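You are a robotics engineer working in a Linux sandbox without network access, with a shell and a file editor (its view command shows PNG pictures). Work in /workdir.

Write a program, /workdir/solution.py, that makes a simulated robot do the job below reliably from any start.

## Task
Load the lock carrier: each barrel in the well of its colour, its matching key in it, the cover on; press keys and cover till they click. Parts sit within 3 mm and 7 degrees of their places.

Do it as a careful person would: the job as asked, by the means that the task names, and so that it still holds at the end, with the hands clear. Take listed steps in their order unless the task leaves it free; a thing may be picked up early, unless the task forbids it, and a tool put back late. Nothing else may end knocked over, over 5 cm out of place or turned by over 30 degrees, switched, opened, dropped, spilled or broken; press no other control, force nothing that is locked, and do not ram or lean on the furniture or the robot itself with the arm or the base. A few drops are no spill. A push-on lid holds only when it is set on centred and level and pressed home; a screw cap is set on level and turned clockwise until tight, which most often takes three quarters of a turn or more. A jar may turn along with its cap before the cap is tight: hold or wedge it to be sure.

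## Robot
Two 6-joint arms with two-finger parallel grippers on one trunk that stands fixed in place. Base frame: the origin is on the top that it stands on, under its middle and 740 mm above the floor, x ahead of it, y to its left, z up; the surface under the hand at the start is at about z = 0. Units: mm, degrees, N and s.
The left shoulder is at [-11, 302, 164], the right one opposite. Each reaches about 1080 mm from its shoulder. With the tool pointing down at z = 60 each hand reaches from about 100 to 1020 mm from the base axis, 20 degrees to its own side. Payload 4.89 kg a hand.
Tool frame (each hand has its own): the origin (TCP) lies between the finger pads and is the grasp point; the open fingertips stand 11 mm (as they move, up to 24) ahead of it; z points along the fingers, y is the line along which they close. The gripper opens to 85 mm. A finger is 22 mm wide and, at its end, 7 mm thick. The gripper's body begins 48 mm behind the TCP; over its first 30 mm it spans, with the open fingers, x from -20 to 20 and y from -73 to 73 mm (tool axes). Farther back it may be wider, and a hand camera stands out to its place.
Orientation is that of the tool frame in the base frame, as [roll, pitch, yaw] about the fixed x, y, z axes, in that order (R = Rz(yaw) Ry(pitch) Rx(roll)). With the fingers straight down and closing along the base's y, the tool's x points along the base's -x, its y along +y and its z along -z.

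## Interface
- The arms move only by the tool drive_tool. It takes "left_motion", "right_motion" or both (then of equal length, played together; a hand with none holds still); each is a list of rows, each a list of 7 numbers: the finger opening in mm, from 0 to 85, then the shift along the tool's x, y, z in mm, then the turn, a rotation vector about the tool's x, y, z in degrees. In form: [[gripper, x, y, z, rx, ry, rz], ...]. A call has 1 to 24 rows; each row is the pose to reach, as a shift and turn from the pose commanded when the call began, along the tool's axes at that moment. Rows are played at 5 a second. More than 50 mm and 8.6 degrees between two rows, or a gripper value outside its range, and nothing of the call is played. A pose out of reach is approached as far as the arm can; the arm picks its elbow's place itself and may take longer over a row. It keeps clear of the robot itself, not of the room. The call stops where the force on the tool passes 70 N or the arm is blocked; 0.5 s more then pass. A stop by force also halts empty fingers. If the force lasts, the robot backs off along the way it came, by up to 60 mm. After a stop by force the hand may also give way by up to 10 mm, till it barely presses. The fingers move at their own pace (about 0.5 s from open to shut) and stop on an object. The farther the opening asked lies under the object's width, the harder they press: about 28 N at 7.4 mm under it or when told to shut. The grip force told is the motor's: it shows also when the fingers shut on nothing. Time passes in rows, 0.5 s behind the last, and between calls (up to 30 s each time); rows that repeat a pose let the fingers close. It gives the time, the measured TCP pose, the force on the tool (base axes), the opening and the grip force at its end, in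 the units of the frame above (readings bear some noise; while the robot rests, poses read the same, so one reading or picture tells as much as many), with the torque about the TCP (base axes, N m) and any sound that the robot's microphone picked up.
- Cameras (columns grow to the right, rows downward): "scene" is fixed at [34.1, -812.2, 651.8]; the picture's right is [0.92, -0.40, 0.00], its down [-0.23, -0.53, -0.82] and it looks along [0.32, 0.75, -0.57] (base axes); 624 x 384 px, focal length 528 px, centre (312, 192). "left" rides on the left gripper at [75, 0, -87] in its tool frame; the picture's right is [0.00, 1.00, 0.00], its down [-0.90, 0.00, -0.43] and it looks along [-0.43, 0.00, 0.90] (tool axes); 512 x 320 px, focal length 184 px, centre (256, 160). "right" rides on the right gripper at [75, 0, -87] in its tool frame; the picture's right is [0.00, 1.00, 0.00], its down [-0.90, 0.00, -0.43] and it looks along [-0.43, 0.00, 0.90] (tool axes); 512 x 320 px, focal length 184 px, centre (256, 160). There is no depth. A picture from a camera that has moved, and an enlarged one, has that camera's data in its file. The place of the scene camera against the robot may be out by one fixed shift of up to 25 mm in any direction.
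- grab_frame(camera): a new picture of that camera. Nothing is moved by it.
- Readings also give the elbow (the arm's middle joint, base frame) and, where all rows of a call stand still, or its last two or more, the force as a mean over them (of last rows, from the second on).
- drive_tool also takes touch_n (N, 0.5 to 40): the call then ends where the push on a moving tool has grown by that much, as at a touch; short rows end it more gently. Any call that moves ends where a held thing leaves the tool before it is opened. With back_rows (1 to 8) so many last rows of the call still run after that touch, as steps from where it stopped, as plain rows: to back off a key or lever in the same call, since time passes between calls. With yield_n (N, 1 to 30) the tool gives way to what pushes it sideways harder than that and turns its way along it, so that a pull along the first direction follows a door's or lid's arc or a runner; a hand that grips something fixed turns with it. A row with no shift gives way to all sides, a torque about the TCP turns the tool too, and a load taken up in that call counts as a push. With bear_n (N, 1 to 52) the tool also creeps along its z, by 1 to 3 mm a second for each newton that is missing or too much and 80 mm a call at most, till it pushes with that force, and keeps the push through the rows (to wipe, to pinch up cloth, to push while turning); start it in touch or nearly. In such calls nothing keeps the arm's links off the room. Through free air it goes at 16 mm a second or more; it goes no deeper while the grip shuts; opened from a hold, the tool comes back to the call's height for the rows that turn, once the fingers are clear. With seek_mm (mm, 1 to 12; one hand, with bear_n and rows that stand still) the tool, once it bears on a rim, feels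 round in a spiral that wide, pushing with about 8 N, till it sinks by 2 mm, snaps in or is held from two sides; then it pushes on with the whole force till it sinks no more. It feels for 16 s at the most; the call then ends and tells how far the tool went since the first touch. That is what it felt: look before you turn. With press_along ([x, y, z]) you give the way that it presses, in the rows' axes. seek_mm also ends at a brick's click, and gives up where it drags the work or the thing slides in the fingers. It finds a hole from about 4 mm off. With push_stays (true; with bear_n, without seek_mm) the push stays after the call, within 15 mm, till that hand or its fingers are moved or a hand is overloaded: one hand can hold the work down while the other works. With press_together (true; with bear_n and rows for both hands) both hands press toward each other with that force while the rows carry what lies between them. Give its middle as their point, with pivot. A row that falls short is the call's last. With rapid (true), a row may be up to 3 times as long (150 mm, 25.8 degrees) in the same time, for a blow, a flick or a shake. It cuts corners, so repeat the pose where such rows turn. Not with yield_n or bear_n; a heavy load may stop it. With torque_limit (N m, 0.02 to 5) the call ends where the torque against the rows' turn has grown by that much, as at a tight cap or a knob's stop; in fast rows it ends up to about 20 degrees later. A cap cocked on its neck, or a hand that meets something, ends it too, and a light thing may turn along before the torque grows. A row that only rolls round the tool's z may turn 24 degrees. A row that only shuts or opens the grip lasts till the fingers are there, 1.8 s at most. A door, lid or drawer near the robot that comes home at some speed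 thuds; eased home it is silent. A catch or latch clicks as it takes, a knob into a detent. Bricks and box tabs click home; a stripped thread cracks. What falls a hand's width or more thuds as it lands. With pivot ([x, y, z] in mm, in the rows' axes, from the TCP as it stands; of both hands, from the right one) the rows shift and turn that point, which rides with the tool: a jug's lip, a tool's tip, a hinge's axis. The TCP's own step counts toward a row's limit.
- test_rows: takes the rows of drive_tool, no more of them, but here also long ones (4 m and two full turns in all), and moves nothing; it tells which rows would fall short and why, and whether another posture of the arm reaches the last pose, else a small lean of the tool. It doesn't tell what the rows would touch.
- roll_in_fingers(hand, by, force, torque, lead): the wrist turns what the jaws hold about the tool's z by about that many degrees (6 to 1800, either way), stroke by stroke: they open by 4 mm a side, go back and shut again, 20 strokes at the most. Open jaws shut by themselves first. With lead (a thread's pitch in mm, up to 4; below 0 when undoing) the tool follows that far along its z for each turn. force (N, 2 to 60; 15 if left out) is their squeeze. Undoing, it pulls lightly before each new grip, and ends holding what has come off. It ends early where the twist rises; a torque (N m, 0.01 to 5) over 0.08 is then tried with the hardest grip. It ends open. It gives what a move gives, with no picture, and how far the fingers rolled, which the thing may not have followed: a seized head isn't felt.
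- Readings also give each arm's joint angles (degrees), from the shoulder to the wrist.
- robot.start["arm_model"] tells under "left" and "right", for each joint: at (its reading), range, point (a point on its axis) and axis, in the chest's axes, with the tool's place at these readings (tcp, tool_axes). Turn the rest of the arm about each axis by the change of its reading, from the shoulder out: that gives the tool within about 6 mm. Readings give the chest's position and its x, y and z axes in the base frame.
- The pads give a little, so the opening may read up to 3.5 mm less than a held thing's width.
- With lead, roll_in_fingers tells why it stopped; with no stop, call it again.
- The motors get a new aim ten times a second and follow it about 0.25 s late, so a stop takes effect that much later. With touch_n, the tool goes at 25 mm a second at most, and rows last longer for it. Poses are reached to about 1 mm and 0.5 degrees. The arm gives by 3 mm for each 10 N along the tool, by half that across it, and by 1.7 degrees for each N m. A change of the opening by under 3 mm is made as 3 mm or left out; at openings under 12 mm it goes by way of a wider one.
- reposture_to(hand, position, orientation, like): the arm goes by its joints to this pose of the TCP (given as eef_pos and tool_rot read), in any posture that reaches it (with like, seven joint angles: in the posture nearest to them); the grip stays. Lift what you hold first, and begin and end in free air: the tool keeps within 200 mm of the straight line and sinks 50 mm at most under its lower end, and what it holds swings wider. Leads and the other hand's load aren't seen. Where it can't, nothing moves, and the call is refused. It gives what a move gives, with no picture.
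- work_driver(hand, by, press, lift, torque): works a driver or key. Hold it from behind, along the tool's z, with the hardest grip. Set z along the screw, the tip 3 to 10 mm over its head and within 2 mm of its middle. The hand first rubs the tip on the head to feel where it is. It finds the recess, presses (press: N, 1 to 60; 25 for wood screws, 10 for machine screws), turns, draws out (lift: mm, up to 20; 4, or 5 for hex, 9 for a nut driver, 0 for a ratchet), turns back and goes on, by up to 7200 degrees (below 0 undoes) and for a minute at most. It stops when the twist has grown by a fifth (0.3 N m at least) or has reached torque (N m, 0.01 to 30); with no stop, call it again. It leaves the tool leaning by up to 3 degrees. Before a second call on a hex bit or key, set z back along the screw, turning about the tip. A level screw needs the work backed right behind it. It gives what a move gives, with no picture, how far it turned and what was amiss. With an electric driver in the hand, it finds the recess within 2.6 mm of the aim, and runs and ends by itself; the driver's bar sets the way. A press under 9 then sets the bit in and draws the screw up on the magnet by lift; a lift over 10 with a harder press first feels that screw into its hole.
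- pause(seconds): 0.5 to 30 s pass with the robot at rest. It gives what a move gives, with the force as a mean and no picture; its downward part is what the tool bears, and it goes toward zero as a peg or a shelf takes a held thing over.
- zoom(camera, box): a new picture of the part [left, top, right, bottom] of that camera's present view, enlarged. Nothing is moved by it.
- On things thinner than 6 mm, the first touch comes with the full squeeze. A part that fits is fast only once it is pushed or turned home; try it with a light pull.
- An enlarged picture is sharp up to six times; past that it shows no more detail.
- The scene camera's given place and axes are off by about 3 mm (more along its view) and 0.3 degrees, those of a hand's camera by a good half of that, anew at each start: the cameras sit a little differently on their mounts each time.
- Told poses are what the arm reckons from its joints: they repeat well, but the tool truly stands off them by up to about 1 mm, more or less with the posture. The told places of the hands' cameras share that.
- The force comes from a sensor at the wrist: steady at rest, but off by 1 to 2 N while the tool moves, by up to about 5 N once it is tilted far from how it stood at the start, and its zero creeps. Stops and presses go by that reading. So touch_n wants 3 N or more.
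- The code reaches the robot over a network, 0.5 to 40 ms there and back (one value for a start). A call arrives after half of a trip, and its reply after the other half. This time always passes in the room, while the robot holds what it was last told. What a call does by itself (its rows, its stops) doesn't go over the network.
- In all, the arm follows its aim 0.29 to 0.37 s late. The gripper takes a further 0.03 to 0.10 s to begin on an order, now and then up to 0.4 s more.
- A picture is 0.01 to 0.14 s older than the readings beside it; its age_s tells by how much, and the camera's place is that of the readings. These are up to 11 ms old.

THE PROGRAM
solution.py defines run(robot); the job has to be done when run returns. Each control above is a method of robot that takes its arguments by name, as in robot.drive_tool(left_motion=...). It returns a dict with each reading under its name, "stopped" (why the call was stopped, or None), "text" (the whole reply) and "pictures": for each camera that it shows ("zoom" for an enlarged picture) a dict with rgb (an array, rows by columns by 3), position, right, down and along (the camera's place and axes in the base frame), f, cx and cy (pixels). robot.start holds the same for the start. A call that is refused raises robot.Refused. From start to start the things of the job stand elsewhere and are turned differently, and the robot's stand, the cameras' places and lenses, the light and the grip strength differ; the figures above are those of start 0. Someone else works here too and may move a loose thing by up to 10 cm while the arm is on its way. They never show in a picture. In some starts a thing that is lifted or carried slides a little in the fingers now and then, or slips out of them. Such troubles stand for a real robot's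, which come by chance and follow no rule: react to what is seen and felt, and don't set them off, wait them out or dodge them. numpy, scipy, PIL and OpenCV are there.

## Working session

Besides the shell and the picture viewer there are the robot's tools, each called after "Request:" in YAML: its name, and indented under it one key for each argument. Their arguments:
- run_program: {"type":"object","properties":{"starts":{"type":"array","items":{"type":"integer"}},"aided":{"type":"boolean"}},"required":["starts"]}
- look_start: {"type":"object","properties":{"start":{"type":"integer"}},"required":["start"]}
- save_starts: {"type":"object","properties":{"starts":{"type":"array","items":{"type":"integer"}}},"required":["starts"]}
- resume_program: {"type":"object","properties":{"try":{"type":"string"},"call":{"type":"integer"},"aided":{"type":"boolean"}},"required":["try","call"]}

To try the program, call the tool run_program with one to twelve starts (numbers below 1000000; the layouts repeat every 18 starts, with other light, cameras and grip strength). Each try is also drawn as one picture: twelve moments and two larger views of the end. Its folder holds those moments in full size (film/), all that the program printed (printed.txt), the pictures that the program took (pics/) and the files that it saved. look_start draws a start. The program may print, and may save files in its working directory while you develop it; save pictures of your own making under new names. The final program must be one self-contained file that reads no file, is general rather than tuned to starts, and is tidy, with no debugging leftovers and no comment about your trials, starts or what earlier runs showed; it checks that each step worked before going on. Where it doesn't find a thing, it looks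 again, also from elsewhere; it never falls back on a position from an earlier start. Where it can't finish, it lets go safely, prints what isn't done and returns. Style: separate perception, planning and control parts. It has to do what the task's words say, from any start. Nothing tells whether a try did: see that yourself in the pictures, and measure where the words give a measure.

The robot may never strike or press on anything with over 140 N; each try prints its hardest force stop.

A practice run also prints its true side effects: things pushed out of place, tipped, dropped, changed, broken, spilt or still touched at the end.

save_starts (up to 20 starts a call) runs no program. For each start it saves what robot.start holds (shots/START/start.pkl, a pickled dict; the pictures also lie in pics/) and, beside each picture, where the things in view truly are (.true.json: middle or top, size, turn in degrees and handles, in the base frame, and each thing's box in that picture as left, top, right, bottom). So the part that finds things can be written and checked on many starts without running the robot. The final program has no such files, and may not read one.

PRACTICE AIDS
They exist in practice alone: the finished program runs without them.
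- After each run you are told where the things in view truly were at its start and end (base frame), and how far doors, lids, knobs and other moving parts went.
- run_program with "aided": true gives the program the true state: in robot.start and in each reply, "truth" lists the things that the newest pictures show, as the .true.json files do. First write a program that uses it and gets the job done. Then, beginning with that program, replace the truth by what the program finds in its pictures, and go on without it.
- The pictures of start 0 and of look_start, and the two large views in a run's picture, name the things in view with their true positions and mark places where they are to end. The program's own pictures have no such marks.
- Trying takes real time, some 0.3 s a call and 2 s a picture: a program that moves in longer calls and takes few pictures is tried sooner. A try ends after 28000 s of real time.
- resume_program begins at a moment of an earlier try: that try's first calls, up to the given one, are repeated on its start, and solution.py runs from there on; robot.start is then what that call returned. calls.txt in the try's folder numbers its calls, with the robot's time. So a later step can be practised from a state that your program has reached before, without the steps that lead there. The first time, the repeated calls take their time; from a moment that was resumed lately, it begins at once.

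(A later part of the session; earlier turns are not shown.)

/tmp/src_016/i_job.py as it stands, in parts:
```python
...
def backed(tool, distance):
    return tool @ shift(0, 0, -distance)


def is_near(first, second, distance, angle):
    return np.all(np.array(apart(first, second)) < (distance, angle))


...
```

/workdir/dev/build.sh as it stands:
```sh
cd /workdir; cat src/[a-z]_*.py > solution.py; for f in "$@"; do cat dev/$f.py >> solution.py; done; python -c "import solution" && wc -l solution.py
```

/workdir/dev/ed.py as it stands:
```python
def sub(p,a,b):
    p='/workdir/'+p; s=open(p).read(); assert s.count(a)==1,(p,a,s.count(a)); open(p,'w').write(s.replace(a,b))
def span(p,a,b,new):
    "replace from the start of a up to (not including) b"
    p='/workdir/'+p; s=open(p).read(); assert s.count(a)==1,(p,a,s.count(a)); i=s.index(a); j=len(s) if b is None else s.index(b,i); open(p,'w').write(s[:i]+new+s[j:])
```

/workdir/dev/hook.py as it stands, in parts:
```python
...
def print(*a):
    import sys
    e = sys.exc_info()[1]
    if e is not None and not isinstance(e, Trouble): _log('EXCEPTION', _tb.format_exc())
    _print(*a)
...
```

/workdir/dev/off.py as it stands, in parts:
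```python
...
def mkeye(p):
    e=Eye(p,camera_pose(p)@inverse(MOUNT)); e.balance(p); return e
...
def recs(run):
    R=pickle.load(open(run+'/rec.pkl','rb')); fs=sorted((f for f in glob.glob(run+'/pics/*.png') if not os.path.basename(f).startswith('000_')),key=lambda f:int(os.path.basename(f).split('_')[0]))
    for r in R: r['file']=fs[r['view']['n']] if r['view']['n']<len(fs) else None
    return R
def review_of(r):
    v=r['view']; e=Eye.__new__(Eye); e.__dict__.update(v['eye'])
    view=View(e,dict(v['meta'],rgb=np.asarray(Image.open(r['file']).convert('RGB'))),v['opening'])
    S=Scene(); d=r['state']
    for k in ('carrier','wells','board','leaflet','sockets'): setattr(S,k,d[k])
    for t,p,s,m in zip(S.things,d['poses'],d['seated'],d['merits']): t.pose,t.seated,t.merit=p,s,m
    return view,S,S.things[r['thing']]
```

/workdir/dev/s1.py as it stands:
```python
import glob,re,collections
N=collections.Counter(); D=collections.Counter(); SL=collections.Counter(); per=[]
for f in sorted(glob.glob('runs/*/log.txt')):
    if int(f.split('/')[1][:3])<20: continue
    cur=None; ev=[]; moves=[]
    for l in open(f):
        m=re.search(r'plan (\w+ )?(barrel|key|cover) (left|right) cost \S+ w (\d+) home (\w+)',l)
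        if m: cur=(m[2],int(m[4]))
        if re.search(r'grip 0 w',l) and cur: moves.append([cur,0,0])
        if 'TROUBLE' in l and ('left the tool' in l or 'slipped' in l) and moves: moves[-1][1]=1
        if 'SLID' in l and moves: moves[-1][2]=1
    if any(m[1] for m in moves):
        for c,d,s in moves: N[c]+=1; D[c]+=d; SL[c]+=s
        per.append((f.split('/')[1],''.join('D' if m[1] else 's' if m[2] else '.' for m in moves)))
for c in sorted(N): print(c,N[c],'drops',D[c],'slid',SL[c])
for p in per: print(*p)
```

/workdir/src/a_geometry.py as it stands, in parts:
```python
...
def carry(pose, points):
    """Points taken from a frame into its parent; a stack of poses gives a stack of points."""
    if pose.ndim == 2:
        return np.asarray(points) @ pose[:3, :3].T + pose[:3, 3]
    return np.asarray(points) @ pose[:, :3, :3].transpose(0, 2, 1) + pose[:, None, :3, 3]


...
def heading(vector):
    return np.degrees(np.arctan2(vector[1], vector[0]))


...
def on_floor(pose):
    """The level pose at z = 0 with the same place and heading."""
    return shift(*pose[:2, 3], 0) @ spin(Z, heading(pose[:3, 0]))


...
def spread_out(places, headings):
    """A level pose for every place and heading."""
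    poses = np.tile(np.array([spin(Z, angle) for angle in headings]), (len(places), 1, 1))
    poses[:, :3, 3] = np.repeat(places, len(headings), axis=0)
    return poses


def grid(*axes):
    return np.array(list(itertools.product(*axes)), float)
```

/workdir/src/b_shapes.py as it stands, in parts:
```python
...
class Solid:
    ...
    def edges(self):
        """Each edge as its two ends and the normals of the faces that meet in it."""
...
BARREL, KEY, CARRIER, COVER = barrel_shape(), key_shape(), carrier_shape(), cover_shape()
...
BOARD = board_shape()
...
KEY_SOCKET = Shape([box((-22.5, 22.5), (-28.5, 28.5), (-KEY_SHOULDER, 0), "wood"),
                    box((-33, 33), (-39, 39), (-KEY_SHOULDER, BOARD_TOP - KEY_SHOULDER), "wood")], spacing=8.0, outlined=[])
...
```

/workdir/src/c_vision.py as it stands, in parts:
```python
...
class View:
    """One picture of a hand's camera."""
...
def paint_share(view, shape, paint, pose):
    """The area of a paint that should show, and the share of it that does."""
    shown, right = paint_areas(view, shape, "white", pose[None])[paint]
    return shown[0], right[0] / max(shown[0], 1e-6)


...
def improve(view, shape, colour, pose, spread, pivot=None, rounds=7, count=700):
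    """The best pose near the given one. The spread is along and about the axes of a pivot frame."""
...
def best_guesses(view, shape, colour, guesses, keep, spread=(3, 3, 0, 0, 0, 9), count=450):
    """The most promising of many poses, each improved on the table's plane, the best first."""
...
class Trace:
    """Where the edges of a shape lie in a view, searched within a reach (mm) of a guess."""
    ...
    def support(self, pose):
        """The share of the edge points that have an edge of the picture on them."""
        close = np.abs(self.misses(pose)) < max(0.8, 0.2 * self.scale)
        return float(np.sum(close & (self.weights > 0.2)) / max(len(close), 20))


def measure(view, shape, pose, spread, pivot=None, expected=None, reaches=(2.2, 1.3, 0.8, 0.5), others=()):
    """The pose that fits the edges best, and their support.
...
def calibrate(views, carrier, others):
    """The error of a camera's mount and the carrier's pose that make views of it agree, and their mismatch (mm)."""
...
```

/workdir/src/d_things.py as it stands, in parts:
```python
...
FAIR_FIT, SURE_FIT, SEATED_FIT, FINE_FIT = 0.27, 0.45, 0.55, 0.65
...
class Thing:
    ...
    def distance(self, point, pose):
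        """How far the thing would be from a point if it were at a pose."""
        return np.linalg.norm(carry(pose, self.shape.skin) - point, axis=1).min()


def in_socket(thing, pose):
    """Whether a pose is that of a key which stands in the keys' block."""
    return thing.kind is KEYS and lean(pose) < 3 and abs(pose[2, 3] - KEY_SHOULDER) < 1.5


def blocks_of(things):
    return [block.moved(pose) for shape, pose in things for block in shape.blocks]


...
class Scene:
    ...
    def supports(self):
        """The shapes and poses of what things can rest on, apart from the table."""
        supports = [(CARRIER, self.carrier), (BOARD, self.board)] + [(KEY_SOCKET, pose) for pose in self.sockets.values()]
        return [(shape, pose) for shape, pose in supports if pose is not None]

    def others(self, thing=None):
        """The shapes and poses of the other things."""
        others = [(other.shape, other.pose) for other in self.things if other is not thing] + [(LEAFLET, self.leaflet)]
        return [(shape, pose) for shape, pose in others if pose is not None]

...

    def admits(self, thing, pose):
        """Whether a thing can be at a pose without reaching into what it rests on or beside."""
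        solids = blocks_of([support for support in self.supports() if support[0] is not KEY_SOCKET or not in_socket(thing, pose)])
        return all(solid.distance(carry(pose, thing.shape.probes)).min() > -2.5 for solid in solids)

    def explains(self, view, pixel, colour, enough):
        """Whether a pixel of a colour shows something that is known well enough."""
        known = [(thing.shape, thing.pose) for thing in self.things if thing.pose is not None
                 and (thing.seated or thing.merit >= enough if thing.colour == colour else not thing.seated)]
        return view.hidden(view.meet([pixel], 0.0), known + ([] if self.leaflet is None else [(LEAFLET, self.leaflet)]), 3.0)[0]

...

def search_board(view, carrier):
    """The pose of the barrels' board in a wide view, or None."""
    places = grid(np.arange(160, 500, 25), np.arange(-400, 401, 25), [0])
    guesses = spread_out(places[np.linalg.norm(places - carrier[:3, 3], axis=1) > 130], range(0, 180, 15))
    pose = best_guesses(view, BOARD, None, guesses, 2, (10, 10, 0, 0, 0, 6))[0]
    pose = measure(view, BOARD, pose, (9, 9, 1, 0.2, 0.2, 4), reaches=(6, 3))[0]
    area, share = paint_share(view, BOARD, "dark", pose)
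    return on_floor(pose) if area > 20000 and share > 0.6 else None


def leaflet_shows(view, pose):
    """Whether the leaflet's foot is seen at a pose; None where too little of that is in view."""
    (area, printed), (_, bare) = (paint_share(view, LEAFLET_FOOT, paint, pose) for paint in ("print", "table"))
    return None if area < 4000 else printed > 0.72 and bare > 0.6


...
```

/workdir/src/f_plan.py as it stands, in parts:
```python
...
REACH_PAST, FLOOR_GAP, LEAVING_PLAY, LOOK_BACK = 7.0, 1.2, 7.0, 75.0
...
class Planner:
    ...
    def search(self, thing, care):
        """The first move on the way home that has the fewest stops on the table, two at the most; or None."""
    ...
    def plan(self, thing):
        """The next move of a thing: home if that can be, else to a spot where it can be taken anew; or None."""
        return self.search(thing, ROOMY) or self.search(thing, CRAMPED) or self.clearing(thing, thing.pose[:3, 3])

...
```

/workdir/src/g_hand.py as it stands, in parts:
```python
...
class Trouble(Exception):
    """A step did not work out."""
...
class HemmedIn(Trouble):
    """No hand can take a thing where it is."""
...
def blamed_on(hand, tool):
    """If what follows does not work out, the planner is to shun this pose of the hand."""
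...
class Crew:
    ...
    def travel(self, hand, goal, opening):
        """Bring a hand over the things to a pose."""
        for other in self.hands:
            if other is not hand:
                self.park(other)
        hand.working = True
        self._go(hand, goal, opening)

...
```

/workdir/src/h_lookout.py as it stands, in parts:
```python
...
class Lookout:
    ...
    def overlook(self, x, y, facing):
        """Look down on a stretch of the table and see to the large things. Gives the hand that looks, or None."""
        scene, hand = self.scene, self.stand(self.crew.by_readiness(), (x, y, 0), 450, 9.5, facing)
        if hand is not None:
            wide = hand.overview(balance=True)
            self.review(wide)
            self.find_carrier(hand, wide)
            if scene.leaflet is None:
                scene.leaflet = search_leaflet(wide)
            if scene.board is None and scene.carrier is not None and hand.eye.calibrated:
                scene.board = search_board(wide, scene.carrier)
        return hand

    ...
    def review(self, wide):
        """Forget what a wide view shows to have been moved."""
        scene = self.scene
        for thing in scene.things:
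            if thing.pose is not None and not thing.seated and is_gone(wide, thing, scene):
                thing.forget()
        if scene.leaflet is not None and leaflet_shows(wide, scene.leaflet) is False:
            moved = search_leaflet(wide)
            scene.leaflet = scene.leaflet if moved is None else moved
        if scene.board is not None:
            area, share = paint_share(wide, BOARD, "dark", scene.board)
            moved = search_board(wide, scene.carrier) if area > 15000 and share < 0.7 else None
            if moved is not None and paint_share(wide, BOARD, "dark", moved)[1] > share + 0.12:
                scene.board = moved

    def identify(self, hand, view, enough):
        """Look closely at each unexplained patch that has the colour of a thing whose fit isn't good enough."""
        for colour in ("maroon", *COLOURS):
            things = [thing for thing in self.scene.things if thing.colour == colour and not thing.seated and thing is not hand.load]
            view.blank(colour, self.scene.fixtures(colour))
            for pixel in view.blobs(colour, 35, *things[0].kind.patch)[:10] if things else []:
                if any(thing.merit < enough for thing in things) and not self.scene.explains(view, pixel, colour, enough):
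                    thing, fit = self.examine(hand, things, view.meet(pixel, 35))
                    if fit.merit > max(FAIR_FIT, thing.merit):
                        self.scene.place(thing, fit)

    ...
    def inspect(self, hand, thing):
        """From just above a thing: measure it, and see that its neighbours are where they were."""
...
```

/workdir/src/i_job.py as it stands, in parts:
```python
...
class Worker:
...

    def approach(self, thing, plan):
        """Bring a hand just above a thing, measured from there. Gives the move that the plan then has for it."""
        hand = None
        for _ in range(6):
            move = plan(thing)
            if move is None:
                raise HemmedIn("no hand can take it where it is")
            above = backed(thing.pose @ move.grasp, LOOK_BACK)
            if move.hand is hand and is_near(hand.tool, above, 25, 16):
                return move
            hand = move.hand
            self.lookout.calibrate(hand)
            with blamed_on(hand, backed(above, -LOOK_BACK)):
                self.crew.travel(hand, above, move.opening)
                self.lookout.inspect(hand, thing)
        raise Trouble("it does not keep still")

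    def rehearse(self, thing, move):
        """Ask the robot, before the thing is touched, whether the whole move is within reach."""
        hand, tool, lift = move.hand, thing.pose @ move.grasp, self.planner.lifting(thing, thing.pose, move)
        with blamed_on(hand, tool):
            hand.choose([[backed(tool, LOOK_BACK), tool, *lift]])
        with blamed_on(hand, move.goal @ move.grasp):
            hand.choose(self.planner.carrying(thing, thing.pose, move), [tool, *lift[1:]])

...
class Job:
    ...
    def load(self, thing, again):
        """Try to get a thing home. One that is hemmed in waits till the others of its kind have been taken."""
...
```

```bash
cd /workdir && cat > dev/t27.py <<'EOF'
exec(open('/workdir/dev/off.py').read())
T={}
for f in glob.glob('shots/*/pics/*.true.json'):
    s=int(f.split('/')[1]); d=json.load(open(f)); d=d if isinstance(d,list) else d.get('things',d)
    for t in d:
        if isinstance(t,dict) and t.get('name')=='barrel board': T[s%18]=t
def trial(view,guess,others):
    pose=improve(view,BOARD,None,guess,(3,3,0,0,0,2),count=None)
    return measure(view,BOARD,pose,(9,9,1,0.2,0.2,4),expected=guess,reaches=(6,3,1.5),others=others)
for run in sys.argv[1:]:
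    s=int(run.split('start')[1]); d=pickle.load(open(run+'/scene.pkl','rb')); b=d['board']; R=recs(run)
    if s%18 not in T:
        for r in R:
            for t in r['view']['truth'] or []:
                if isinstance(t,dict) and t.get('name')=='barrel board': T[s%18]=t
    t=T[s%18]; err=lambda b:'%s %.1f'%((b[:2,3]-t['centre'][:2]).round(1),(heading(b[:3,0])-t['yaw']+90)%180-90)
    print(run,'first',err(b))
    fs=sorted((f for f in glob.glob(run+'/pics/*.png') if not os.path.basename(f).startswith('000_')),key=lambda f:int(os.path.basename(f).split('_')[0]))
    for n,f in list(enumerate(fs))[5:]:
        if 'zoom' in f: continue
        p=load(f); e=mkeye(p); e.error=d['eyes'][int('right' in f)][0]; e.calibrated=True
        view=View(e,p,85); area,share=paint_share(view,BOARD,'dark',b)
        if area<15000: continue
        r=min(R,key=lambda r:abs(r['view']['n']-n)); S=review_of(r)[1]
        t0=time.time(); pose,sup=trial(view,b,S.others()); old=Trace(view,BOARD,b,1.5,S.others()); 
        print('  ',f[-13:],'area %.0f share %.2f'%(area,share),'old sup %.2f n %d'%(old.support(b),len(old.points)),'new sup %.2f'%sup,err(pose),'%.1fs'%(time.time()-t0))
        if sup>0.6: b=on_floor(pose)
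EOF
python dev/t27.py runs/033_start242 runs/026_start144 runs/024_start134 runs/028_start181 | cut -c1-110 | awk '/first/{n=0} n++<13'
```

```text
runs/033_start242 first [-4.2 -2.5] -3.3
   /028_left.png area 34627 share 0.69 old sup 0.53 n 207 new sup 0.97 [-0.6  0.8] -0.4 0.3s
   /053_left.png area 41625 share 0.86 old sup 0.96 n 207 new sup 0.97 [-1.1  0.5] -0.4 0.3s
   /070_left.png area 25097 share 0.54 old sup 0.76 n 141 new sup 0.96 [-0.5  1.4] -0.4 0.3s
   /082_left.png area 38921 share 0.66 old sup 0.99 n 187 new sup 1.00 [-0.8  0.3] -0.4 0.3s
   107_right.png area 33057 share 0.76 old sup 0.60 n 191 new sup 0.88 [-0.7 -0.8] -0.2 0.3s
   136_right.png area 25116 share 0.62 old sup 0.59 n 153 new sup 0.90 [-0.6 -2.1] -0.3 0.3s
   165_right.png area 36173 share 0.88 old sup 0.71 n 185 new sup 0.90 [-0.2 -1.5] -0.2 0.3s
   199_right.png area 16857 share 0.67 old sup 0.56 n 97 new sup 1.00 [-1.8 -1.5] -0.3 0.3s
   206_right.png area 15076 share 0.57 old sup 0.90 n 94 new sup 0.99 [-0.2 -5. ] -0.2 0.3s
   219_right.png area 40890 share 0.72 old sup 0.64 n 205 new sup 1.00 [-0.2 -0.8] -0.2 0.3s
   227_right.png area 40758 share 0.63 old sup 0.95 n 204 new sup 1.00 [-1.5 -0.6] -0.2 0.3s
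   283_right.png area 35311 share 0.79 old sup 0.55 n 183 new sup 0.88 [-0.7 -1.4] -0.2 0.3s
runs/026_start144 first [-8.8 -0.4] -9.9
   /025_left.png area 37677 share 0.77 old sup 0.38 n 210 new sup 0.90 [-0.4  0.2] -0.5 0.3s
   /040_left.png area 42294 share 0.78 old sup 0.85 n 199 new sup 0.85 [-0.4  0.7] -0.4 0.3s
   /050_left.png area 29635 share 0.63 old sup 0.93 n 158 new sup 0.94 [-0.3 -0.5] -0.5 0.3s
   /063_left.png area 33363 share 0.77 old sup 0.44 n 153 new sup 0.81 [-0.7  0.3] -0.5 0.3s
   /070_left.png area 27781 share 0.72 old sup 0.57 n 159 new sup 0.89 [-1.4  0.8] -0.5 0.3s
   /101_left.png area 20884 share 0.74 old sup 0.80 n 92 new sup 1.00 [-0.4  1.2] -0.5 0.3s
   /107_left.png area 32726 share 0.70 old sup 0.93 n 131 new sup 0.97 [-0.7  1.3] -0.5 0.3s
   /135_left.png area 32941 share 0.80 old sup 0.63 n 159 new sup 0.92 [-0.5 -0.2] -0.5 0.3s
   /163_left.png area 31439 share 0.58 old sup 0.67 n 187 new sup 0.98 [-1.1  1. ] -0.5 0.3s
   /192_left.png area 32869 share 0.61 old sup 0.66 n 172 new sup 0.92 [-1.1  0.2] -0.5 0.3s
   /204_left.png area 41766 share 0.75 old sup 1.00 n 197 new sup 1.00 [-0.8  0.6] -0.5 0.3s
   /211_left.png area 32632 share 0.58 old sup 0.88 n 186 new sup 0.88 [-1.   0.1] -0.5 0.3s
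runs/024_start134 first [1.9 9.4] 3.1
   /025_left.png area 34184 share 0.53 old sup 0.37 n 210 new sup 0.96 [ 1.3 -2.9] -0.4 0.3s
   /049_left.png area 41682 share 0.83 old sup 0.91 n 210 new sup 0.97 [ 1.5 -1.8] -0.4 0.3s
   /063_left.png area 24305 share 0.39 old sup 0.46 n 134 new sup 1.00 [ 1.4 -4.1] -0.4 0.3s
   /068_left.png area 39103 share 0.68 old sup 0.95 n 190 new sup 0.99 [ 2.1 -2.6] -0.4 0.3s
   /075_left.png area 33154 share 0.74 old sup 0.47 n 189 new sup 0.88 [ 0.1 -1.2] -0.4 0.3s
   /081_left.png area 34151 share 0.83 old sup 0.79 n 166 new sup 0.91 [ 0.6 -0.9] -0.4 0.3s
   /110_left.png area 25743 share 0.52 old sup 0.20 n 121 new sup 1.00 [ 0.6 -2.1] -0.4 0.3s
   /139_left.png area 39027 share 0.46 old sup 0.52 n 183 new sup 0.91 [ 1.3 -0.9] -0.4 0.3s
   215_right.png area 24276 share 0.50 old sup 0.31 n 136 new sup 0.81 [-15.8   0. ] -0.2 0.3s
   222_right.png area 19433 share 0.26 old sup 0.15 n 105 new sup 0.45 [-8.   4.8] 4.0 0.3s
   246_right.png area 35596 share 0.74 old sup 0.20 n 191 new sup 0.86 [-1.6  0.5] -0.2 0.3s
   274_right.png area 16451 share 0.49 old sup 0.14 n 84 new sup 0.50 [ 1.7 -7.6] -2.8 0.3s
runs/028_start181 first [-3.7 -1.5] -2.1
   /036_left.png area 35762 share 0.78 old sup 0.59 n 176 new sup 0.94 [-0.4 -1.5] 0.5 0.3s
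   /052_left.png area 41859 share 0.85 old sup 0.96 n 210 new sup 0.96 [-0.4 -0.6] 0.4 0.3s
   /067_left.png area 27468 share 0.57 old sup 0.95 n 163 new sup 0.94 [-0.5 -2.2] 0.4 0.3s
   /077_left.png area 40893 share 0.69 old sup 0.99 n 188 new sup 0.98 [-0.4 -1.2] 0.4 0.3s
   /084_left.png area 17685 share 0.78 old sup 0.60 n 104 new sup 0.38 [-21.6 -12.1] 6.5 0.3s
   /112_left.png area 27926 share 0.69 old sup 0.50 n 133 new sup 0.68 [-1.5 -0.9] 0.3 0.3s
   /142_left.png area 34077 share 0.65 old sup 0.47 n 183 new sup 0.90 [-0.7 -0. ] 0.5 0.3s
   /170_left.png area 26932 share 0.70 old sup 0.28 n 96 new sup 0.99 [ 0.1 -2.4] 0.5 0.3s
   /197_left.png area 32860 share 0.84 old sup 0.25 n 119 new sup 0.95 [-0.3 -1. ] 0.4 0.3s
   /224_left.png area 27510 share 0.83 old sup 0.38 n 107 new sup 0.96 [ 0.3 -1.3] 0.4 0.3s
   /421_left.png area 29839 share 0.77 old sup 0.49 n 148 new sup 1.00 [ 0.6 -0.2] 0.5 0.3s
   /445_left.png area 30046 share 0.39 old sup 0.80 n 173 new sup 1.00 [1.8 0.7] 0.5 0.3s
```

```bash
cd /workdir && cat > /tmp/e.py <<'EOF'
exec(open('dev/ed.py').read())
span('src/d_things.py','def search_board(view, carrier):','def leaflet_shows','''def follow_board(view, guess, others):
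    """The pose of the barrels' board near a guess, and the support of its edges."""
    near = improve(view, BOARD, None, guess, (3, 3, 0, 0, 0, 2), count=None)
    pose, support = measure(view, BOARD, near, (9, 9, 1, 0.2, 0.2, 4), expected=guess, reaches=(6, 3, 1.5), others=others)
    return on_floor(pose), support


def search_board(view, carrier, others):
    """The pose of the barrels' board in a wide view, or None."""
    places = grid(np.arange(160, 500, 25), np.arange(-400, 401, 25), [0])
    guesses = spread_out(places[np.linalg.norm(places - carrier[:3, 3], axis=1) > 130], range(0, 180, 15))
    pose = follow_board(view, best_guesses(view, BOARD, None, guesses, 2, (10, 10, 0, 0, 0, 6))[0], others)[0]
    area, share = paint_share(view, BOARD, "dark", pose)
    return pose if area > 20000 and share > 0.6 else None


def board_now(view, scene):
    """The pose of the barrels' board: measured anew if a wide view shows it well, else as it was."""
    area, share = paint_share(view, BOARD, "dark", scene.board)
    pose, support = follow_board(view, scene.board, scene.others())
    if area > 30000 and support > 0.8:
        return pose
    moved = search_board(view, scene.carrier, scene.others()) if area > 15000 and share < 0.7 else None
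    return moved if moved is not None and paint_share(view, BOARD, "dark", moved)[1] > share + 0.12 else scene.board


''')
span('src/h_lookout.py','''            area, share = paint_share(wide, BOARD, "dark", scene.board)''','    def identify','''            scene.board = board_now(wide, scene)

''')
sub('src/h_lookout.py','search_board(wide, scene.carrier)','search_board(wide, scene.carrier, scene.others())')
sub('src/h_lookout.py','"""Forget what a wide view shows to have been moved."""','"""Forget the things that a wide view shows to have been moved, and follow the leaflet and the board."""')
span('src/d_things.py','    def admits(self','    def explains','''    def admits(self, thing, pose):
        """Whether a thing can be at a pose without reaching into the carrier or the keys' block."""
        solids = blocks_of([(shape, place) for shape, place in self.supports()
                            if shape is CARRIER or (shape is KEY_SOCKET and not in_socket(thing, pose))])
        return all(solid.distance(carry(pose, thing.shape.probes)).min() > -2.5 for solid in solids)

''')
EOF
python /tmp/e.py; cat > dev/s2.py <<'EOF'
import glob,re,collections,numpy as np
B=collections.defaultdict(list)
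for f in sorted(glob.glob('runs/0[23][2-8]*/log.txt')):
    L=open(f).read().splitlines()
    for i,l in enumerate(L):
        m=re.search(r'recognise error \[(.*?)\]',l)
        if not m: continue
        j=i+1+('weak' in L[i+1])
        p=re.search(r'place (\w+ )?(barrel|key|cover) (\S+)',L[j]) if j+1<len(L) else None
        if p and ' plan ' in L[j+1]:
            e=np.linalg.norm(eval(m[1])); B[p[2],int(float(p[3])*10)].append(e)
            if e>2.5: print(f[5:17],L[j][:60],round(e,1))
for k in sorted(B): print(k,len(B[k]),np.percentile(B[k],(50,90,100)).round(1))
EOF
python dev/s2.py
```

```text
024_start135 [285 t455]   place blue key 0.29 [300.9, -287.2, 50.4] yaw - 18.4
024_start135 [300 t505]   place blue key 0.28 [303.8, -283.6, 32.0] yaw 5 4.4
026_start144 [294 t426]   place green key 0.44 [199.7, -323.5, 36.8] yaw  11.8
026_start146 [448 t655]   place cover 0.40 [308.5, 225.7, 37.0] yaw -174  19.2
026_start155 [318 t498]   place green key 0.64 [229.7, -325.7, 41.3] yaw  14.2
026_start155 [609 t1020]   place yellow key 0.42 [333.3, 0.5, 32.0] yaw 2 10.5
026_start155 [758 t1258]   place yellow key 0.44 [263.0, 27.8, 32.0] yaw  10.8
026_start155 [784 t1292]   place yellow key 0.55 [317.4, 6.9, 12.5] yaw - 8.9
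026_start155 [788 t1306]   place yellow key 0.54 [319.2, 5.0, 12.5] yaw - 8.6
026_start155 [807 t1342]   place yellow key 0.44 [321.9, 4.4, 4.4] yaw -1 2.5
026_start155 [812 t1355]   place yellow key 0.52 [319.1, 5.0, 12.5] yaw - 8.6
026_start155 [831 t1391]   place yellow key 0.45 [322.1, 4.3, 4.7] yaw -6 2.8
026_start155 [849 t1423]   place yellow key 0.49 [320.6, 5.4, 12.5] yaw 1 8.5
026_start155 [853 t1431]   place yellow key 0.50 [318.6, 6.1, 12.5] yaw 1 8.6
026_start155 [871 t1463]   place yellow key 0.47 [318.3, 6.2, 12.5] yaw 1 8.7
026_start155 [875 t1472]   place yellow key 0.46 [322.3, 3.6, 12.5] yaw - 9.1
026_start155 [879 t1480]   place yellow key 0.47 [318.7, 6.0, 12.5] yaw 1 8.6
026_start155 [896 t1517]   place yellow key 0.48 [318.6, 5.9, 12.5] yaw 1 8.6
026_start155 [900 t1526]   place yellow key 0.46 [322.9, 3.3, 12.5] yaw 1 9.4
026_start155 [904 t1534]   place yellow key 0.54 [318.7, 5.2, 12.5] yaw 1 8.6
026_start155 [929 t1575]   place yellow key 0.49 [317.7, 5.6, 12.5] yaw - 8.8
026_start155 [948 t1610]   place yellow key 0.36 [322.7, 4.2, 12.5] yaw 1 9.1
026_start155 [967 t1642]   place yellow key 0.55 [321.9, 8.5, 12.5] yaw 5 9.1
026_start155 [971 t1651]   place yellow key 0.51 [316.6, 7.1, 12.5] yaw - 9.2
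032_start239 [254 t554]   place purple barrel 0.87 [240.1, -90.7, 4.4] ya 2.8
032_start239 [274 t618]   place purple barrel 0.86 [239.7, -90.8, 4.1] ya 3.3
032_start239 [294 t684]   place purple barrel 0.85 [240.3, -90.4, 4.0] ya 3.1
032_start239 [314 t748]   place purple barrel 0.84 [240.2, -90.6, 3.8] ya 3.4
032_start239 [334 t812]   place purple barrel 0.85 [240.5, -90.6, 4.1] ya 3.0
032_start239 [354 t876]   place purple barrel 0.85 [239.7, -90.7, 4.2] ya 3.2
032_start239 [374 t940]   place purple barrel 0.86 [239.7, -91.3, 3.9] ya 3.4
032_start239 [394 t1006]   place purple barrel 0.82 [240.3, -90.4, 4.0] y 3.1
032_start239 [414 t1070]   place purple barrel 0.81 [240.2, -90.0, 4.0] y 3.1
033_start242 [163 t297]   place yellow barrel 0.46 [118.2, 267.0, 11.3] y 4.8
033_start242 [168 t334]   place yellow barrel 0.41 [118.5, 266.2, 11.3] y 5.2
033_start242 [173 t389]   place yellow barrel 0.30 [124.0, 261.6, 16.0] y 12.7
('barrel', 3) 1 [12.7 12.7 12.7]
('barrel', 4) 2 [5.  5.1 5.2]
('barrel', 5) 7 [0.9 1.1 1.2]
('barrel', 6) 74 [0.7 1.3 1.8]
('barrel', 7) 200 [0.8 1.4 2.2]
('barrel', 8) 72 [1.1 3.  3.4]
('cover', 3) 1 [0.7 0.7 0.7]
('cover', 4) 7 [ 1.5  9.1 19.2]
('cover', 5) 19 [0.8 1.5 2. ]
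('cover', 6) 24 [0.7 1.1 1.5]
('cover', 7) 19 [0.7 1.1 1.4]
('cover', 8) 4 [1.  1.2 1.3]
('key', 2) 2 [11.4 17.  18.4]
('key', 3) 1 [9.1 9.1 9.1]
('key', 4) 12 [ 8.7 10.8 11.8]
('key', 5) 26 [0.9 8.8 9.2]
('key', 6) 54 [ 0.8  1.4 14.2]
('key', 7) 121 [0.7 1.2 2.1]
('key', 8) 81 [0.7 1.3 1.8]
```

```bash
cd /workdir && cat > /tmp/e.py <<'EOF'
exec(open('dev/ed.py').read())
span('src/i_job.py','    def approach(self, thing, plan):','    def rehearse','''    def approach(self, thing, plan):
        """Bring a hand just above a thing, measured from there. Gives the move that the plan then has for it.

        Where the thing is not seen well, the hand tries another side first.
        """
        hand = None
        for look in range(7):
            move = plan(thing)
            if move is None:
                raise HemmedIn("no hand can take it where it is")
            tool = thing.pose @ move.grasp
            if move.hand is hand and is_near(hand.tool, backed(tool, LOOK_BACK), 25, 16):
                return move
            hand = move.hand
            self.lookout.calibrate(hand)
            with blamed_on(hand, tool):
                self.crew.travel(hand, backed(tool, LOOK_BACK), move.opening)
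                self.lookout.inspect(hand, thing)
            if thing.merit < SURE_FIT and look < 2:
                hand.failures += [tool] * 2
        raise Trouble("it does not keep still")

''')
EOF
python /tmp/e.py; grep -n "failures" src/*.py
```

```text
src/f_plan.py:137:    count = sum(alike(tools, failed) for failed in hand.failures)
src/g_hand.py:25:        hand.failures += [tool] * (2 if isinstance(trouble, OutOfReach) else 1)
src/g_hand.py:38:        self.clicks, self.working, self.failures = 0, True, []
src/i_job.py:40:                hand.failures += [tool] * 2
src/i_job.py:130:        hand.failures.append(tool)
src/i_job.py:151:            hand.failures.append(hand.tool)
src/i_job.py:255:            hand.failures.clear()
```

```bash
cd /workdir && sed -i 's/                hand.failures += \[tool\] \* 2/                hand.failures.append(tool)/' src/i_job.py && sh dev/build.sh hook && python dev/s1.py | tail -6
```

```text
2386 solution.py
032_start231 .sD..sD....s.s.s....
032_start242 ....D.....s......
033_start129 s.D.s.......s...
033_start142 Ds..s..............
033_start219 ..D.D.ss.........
033_start231 ....s.D.....s.....
```

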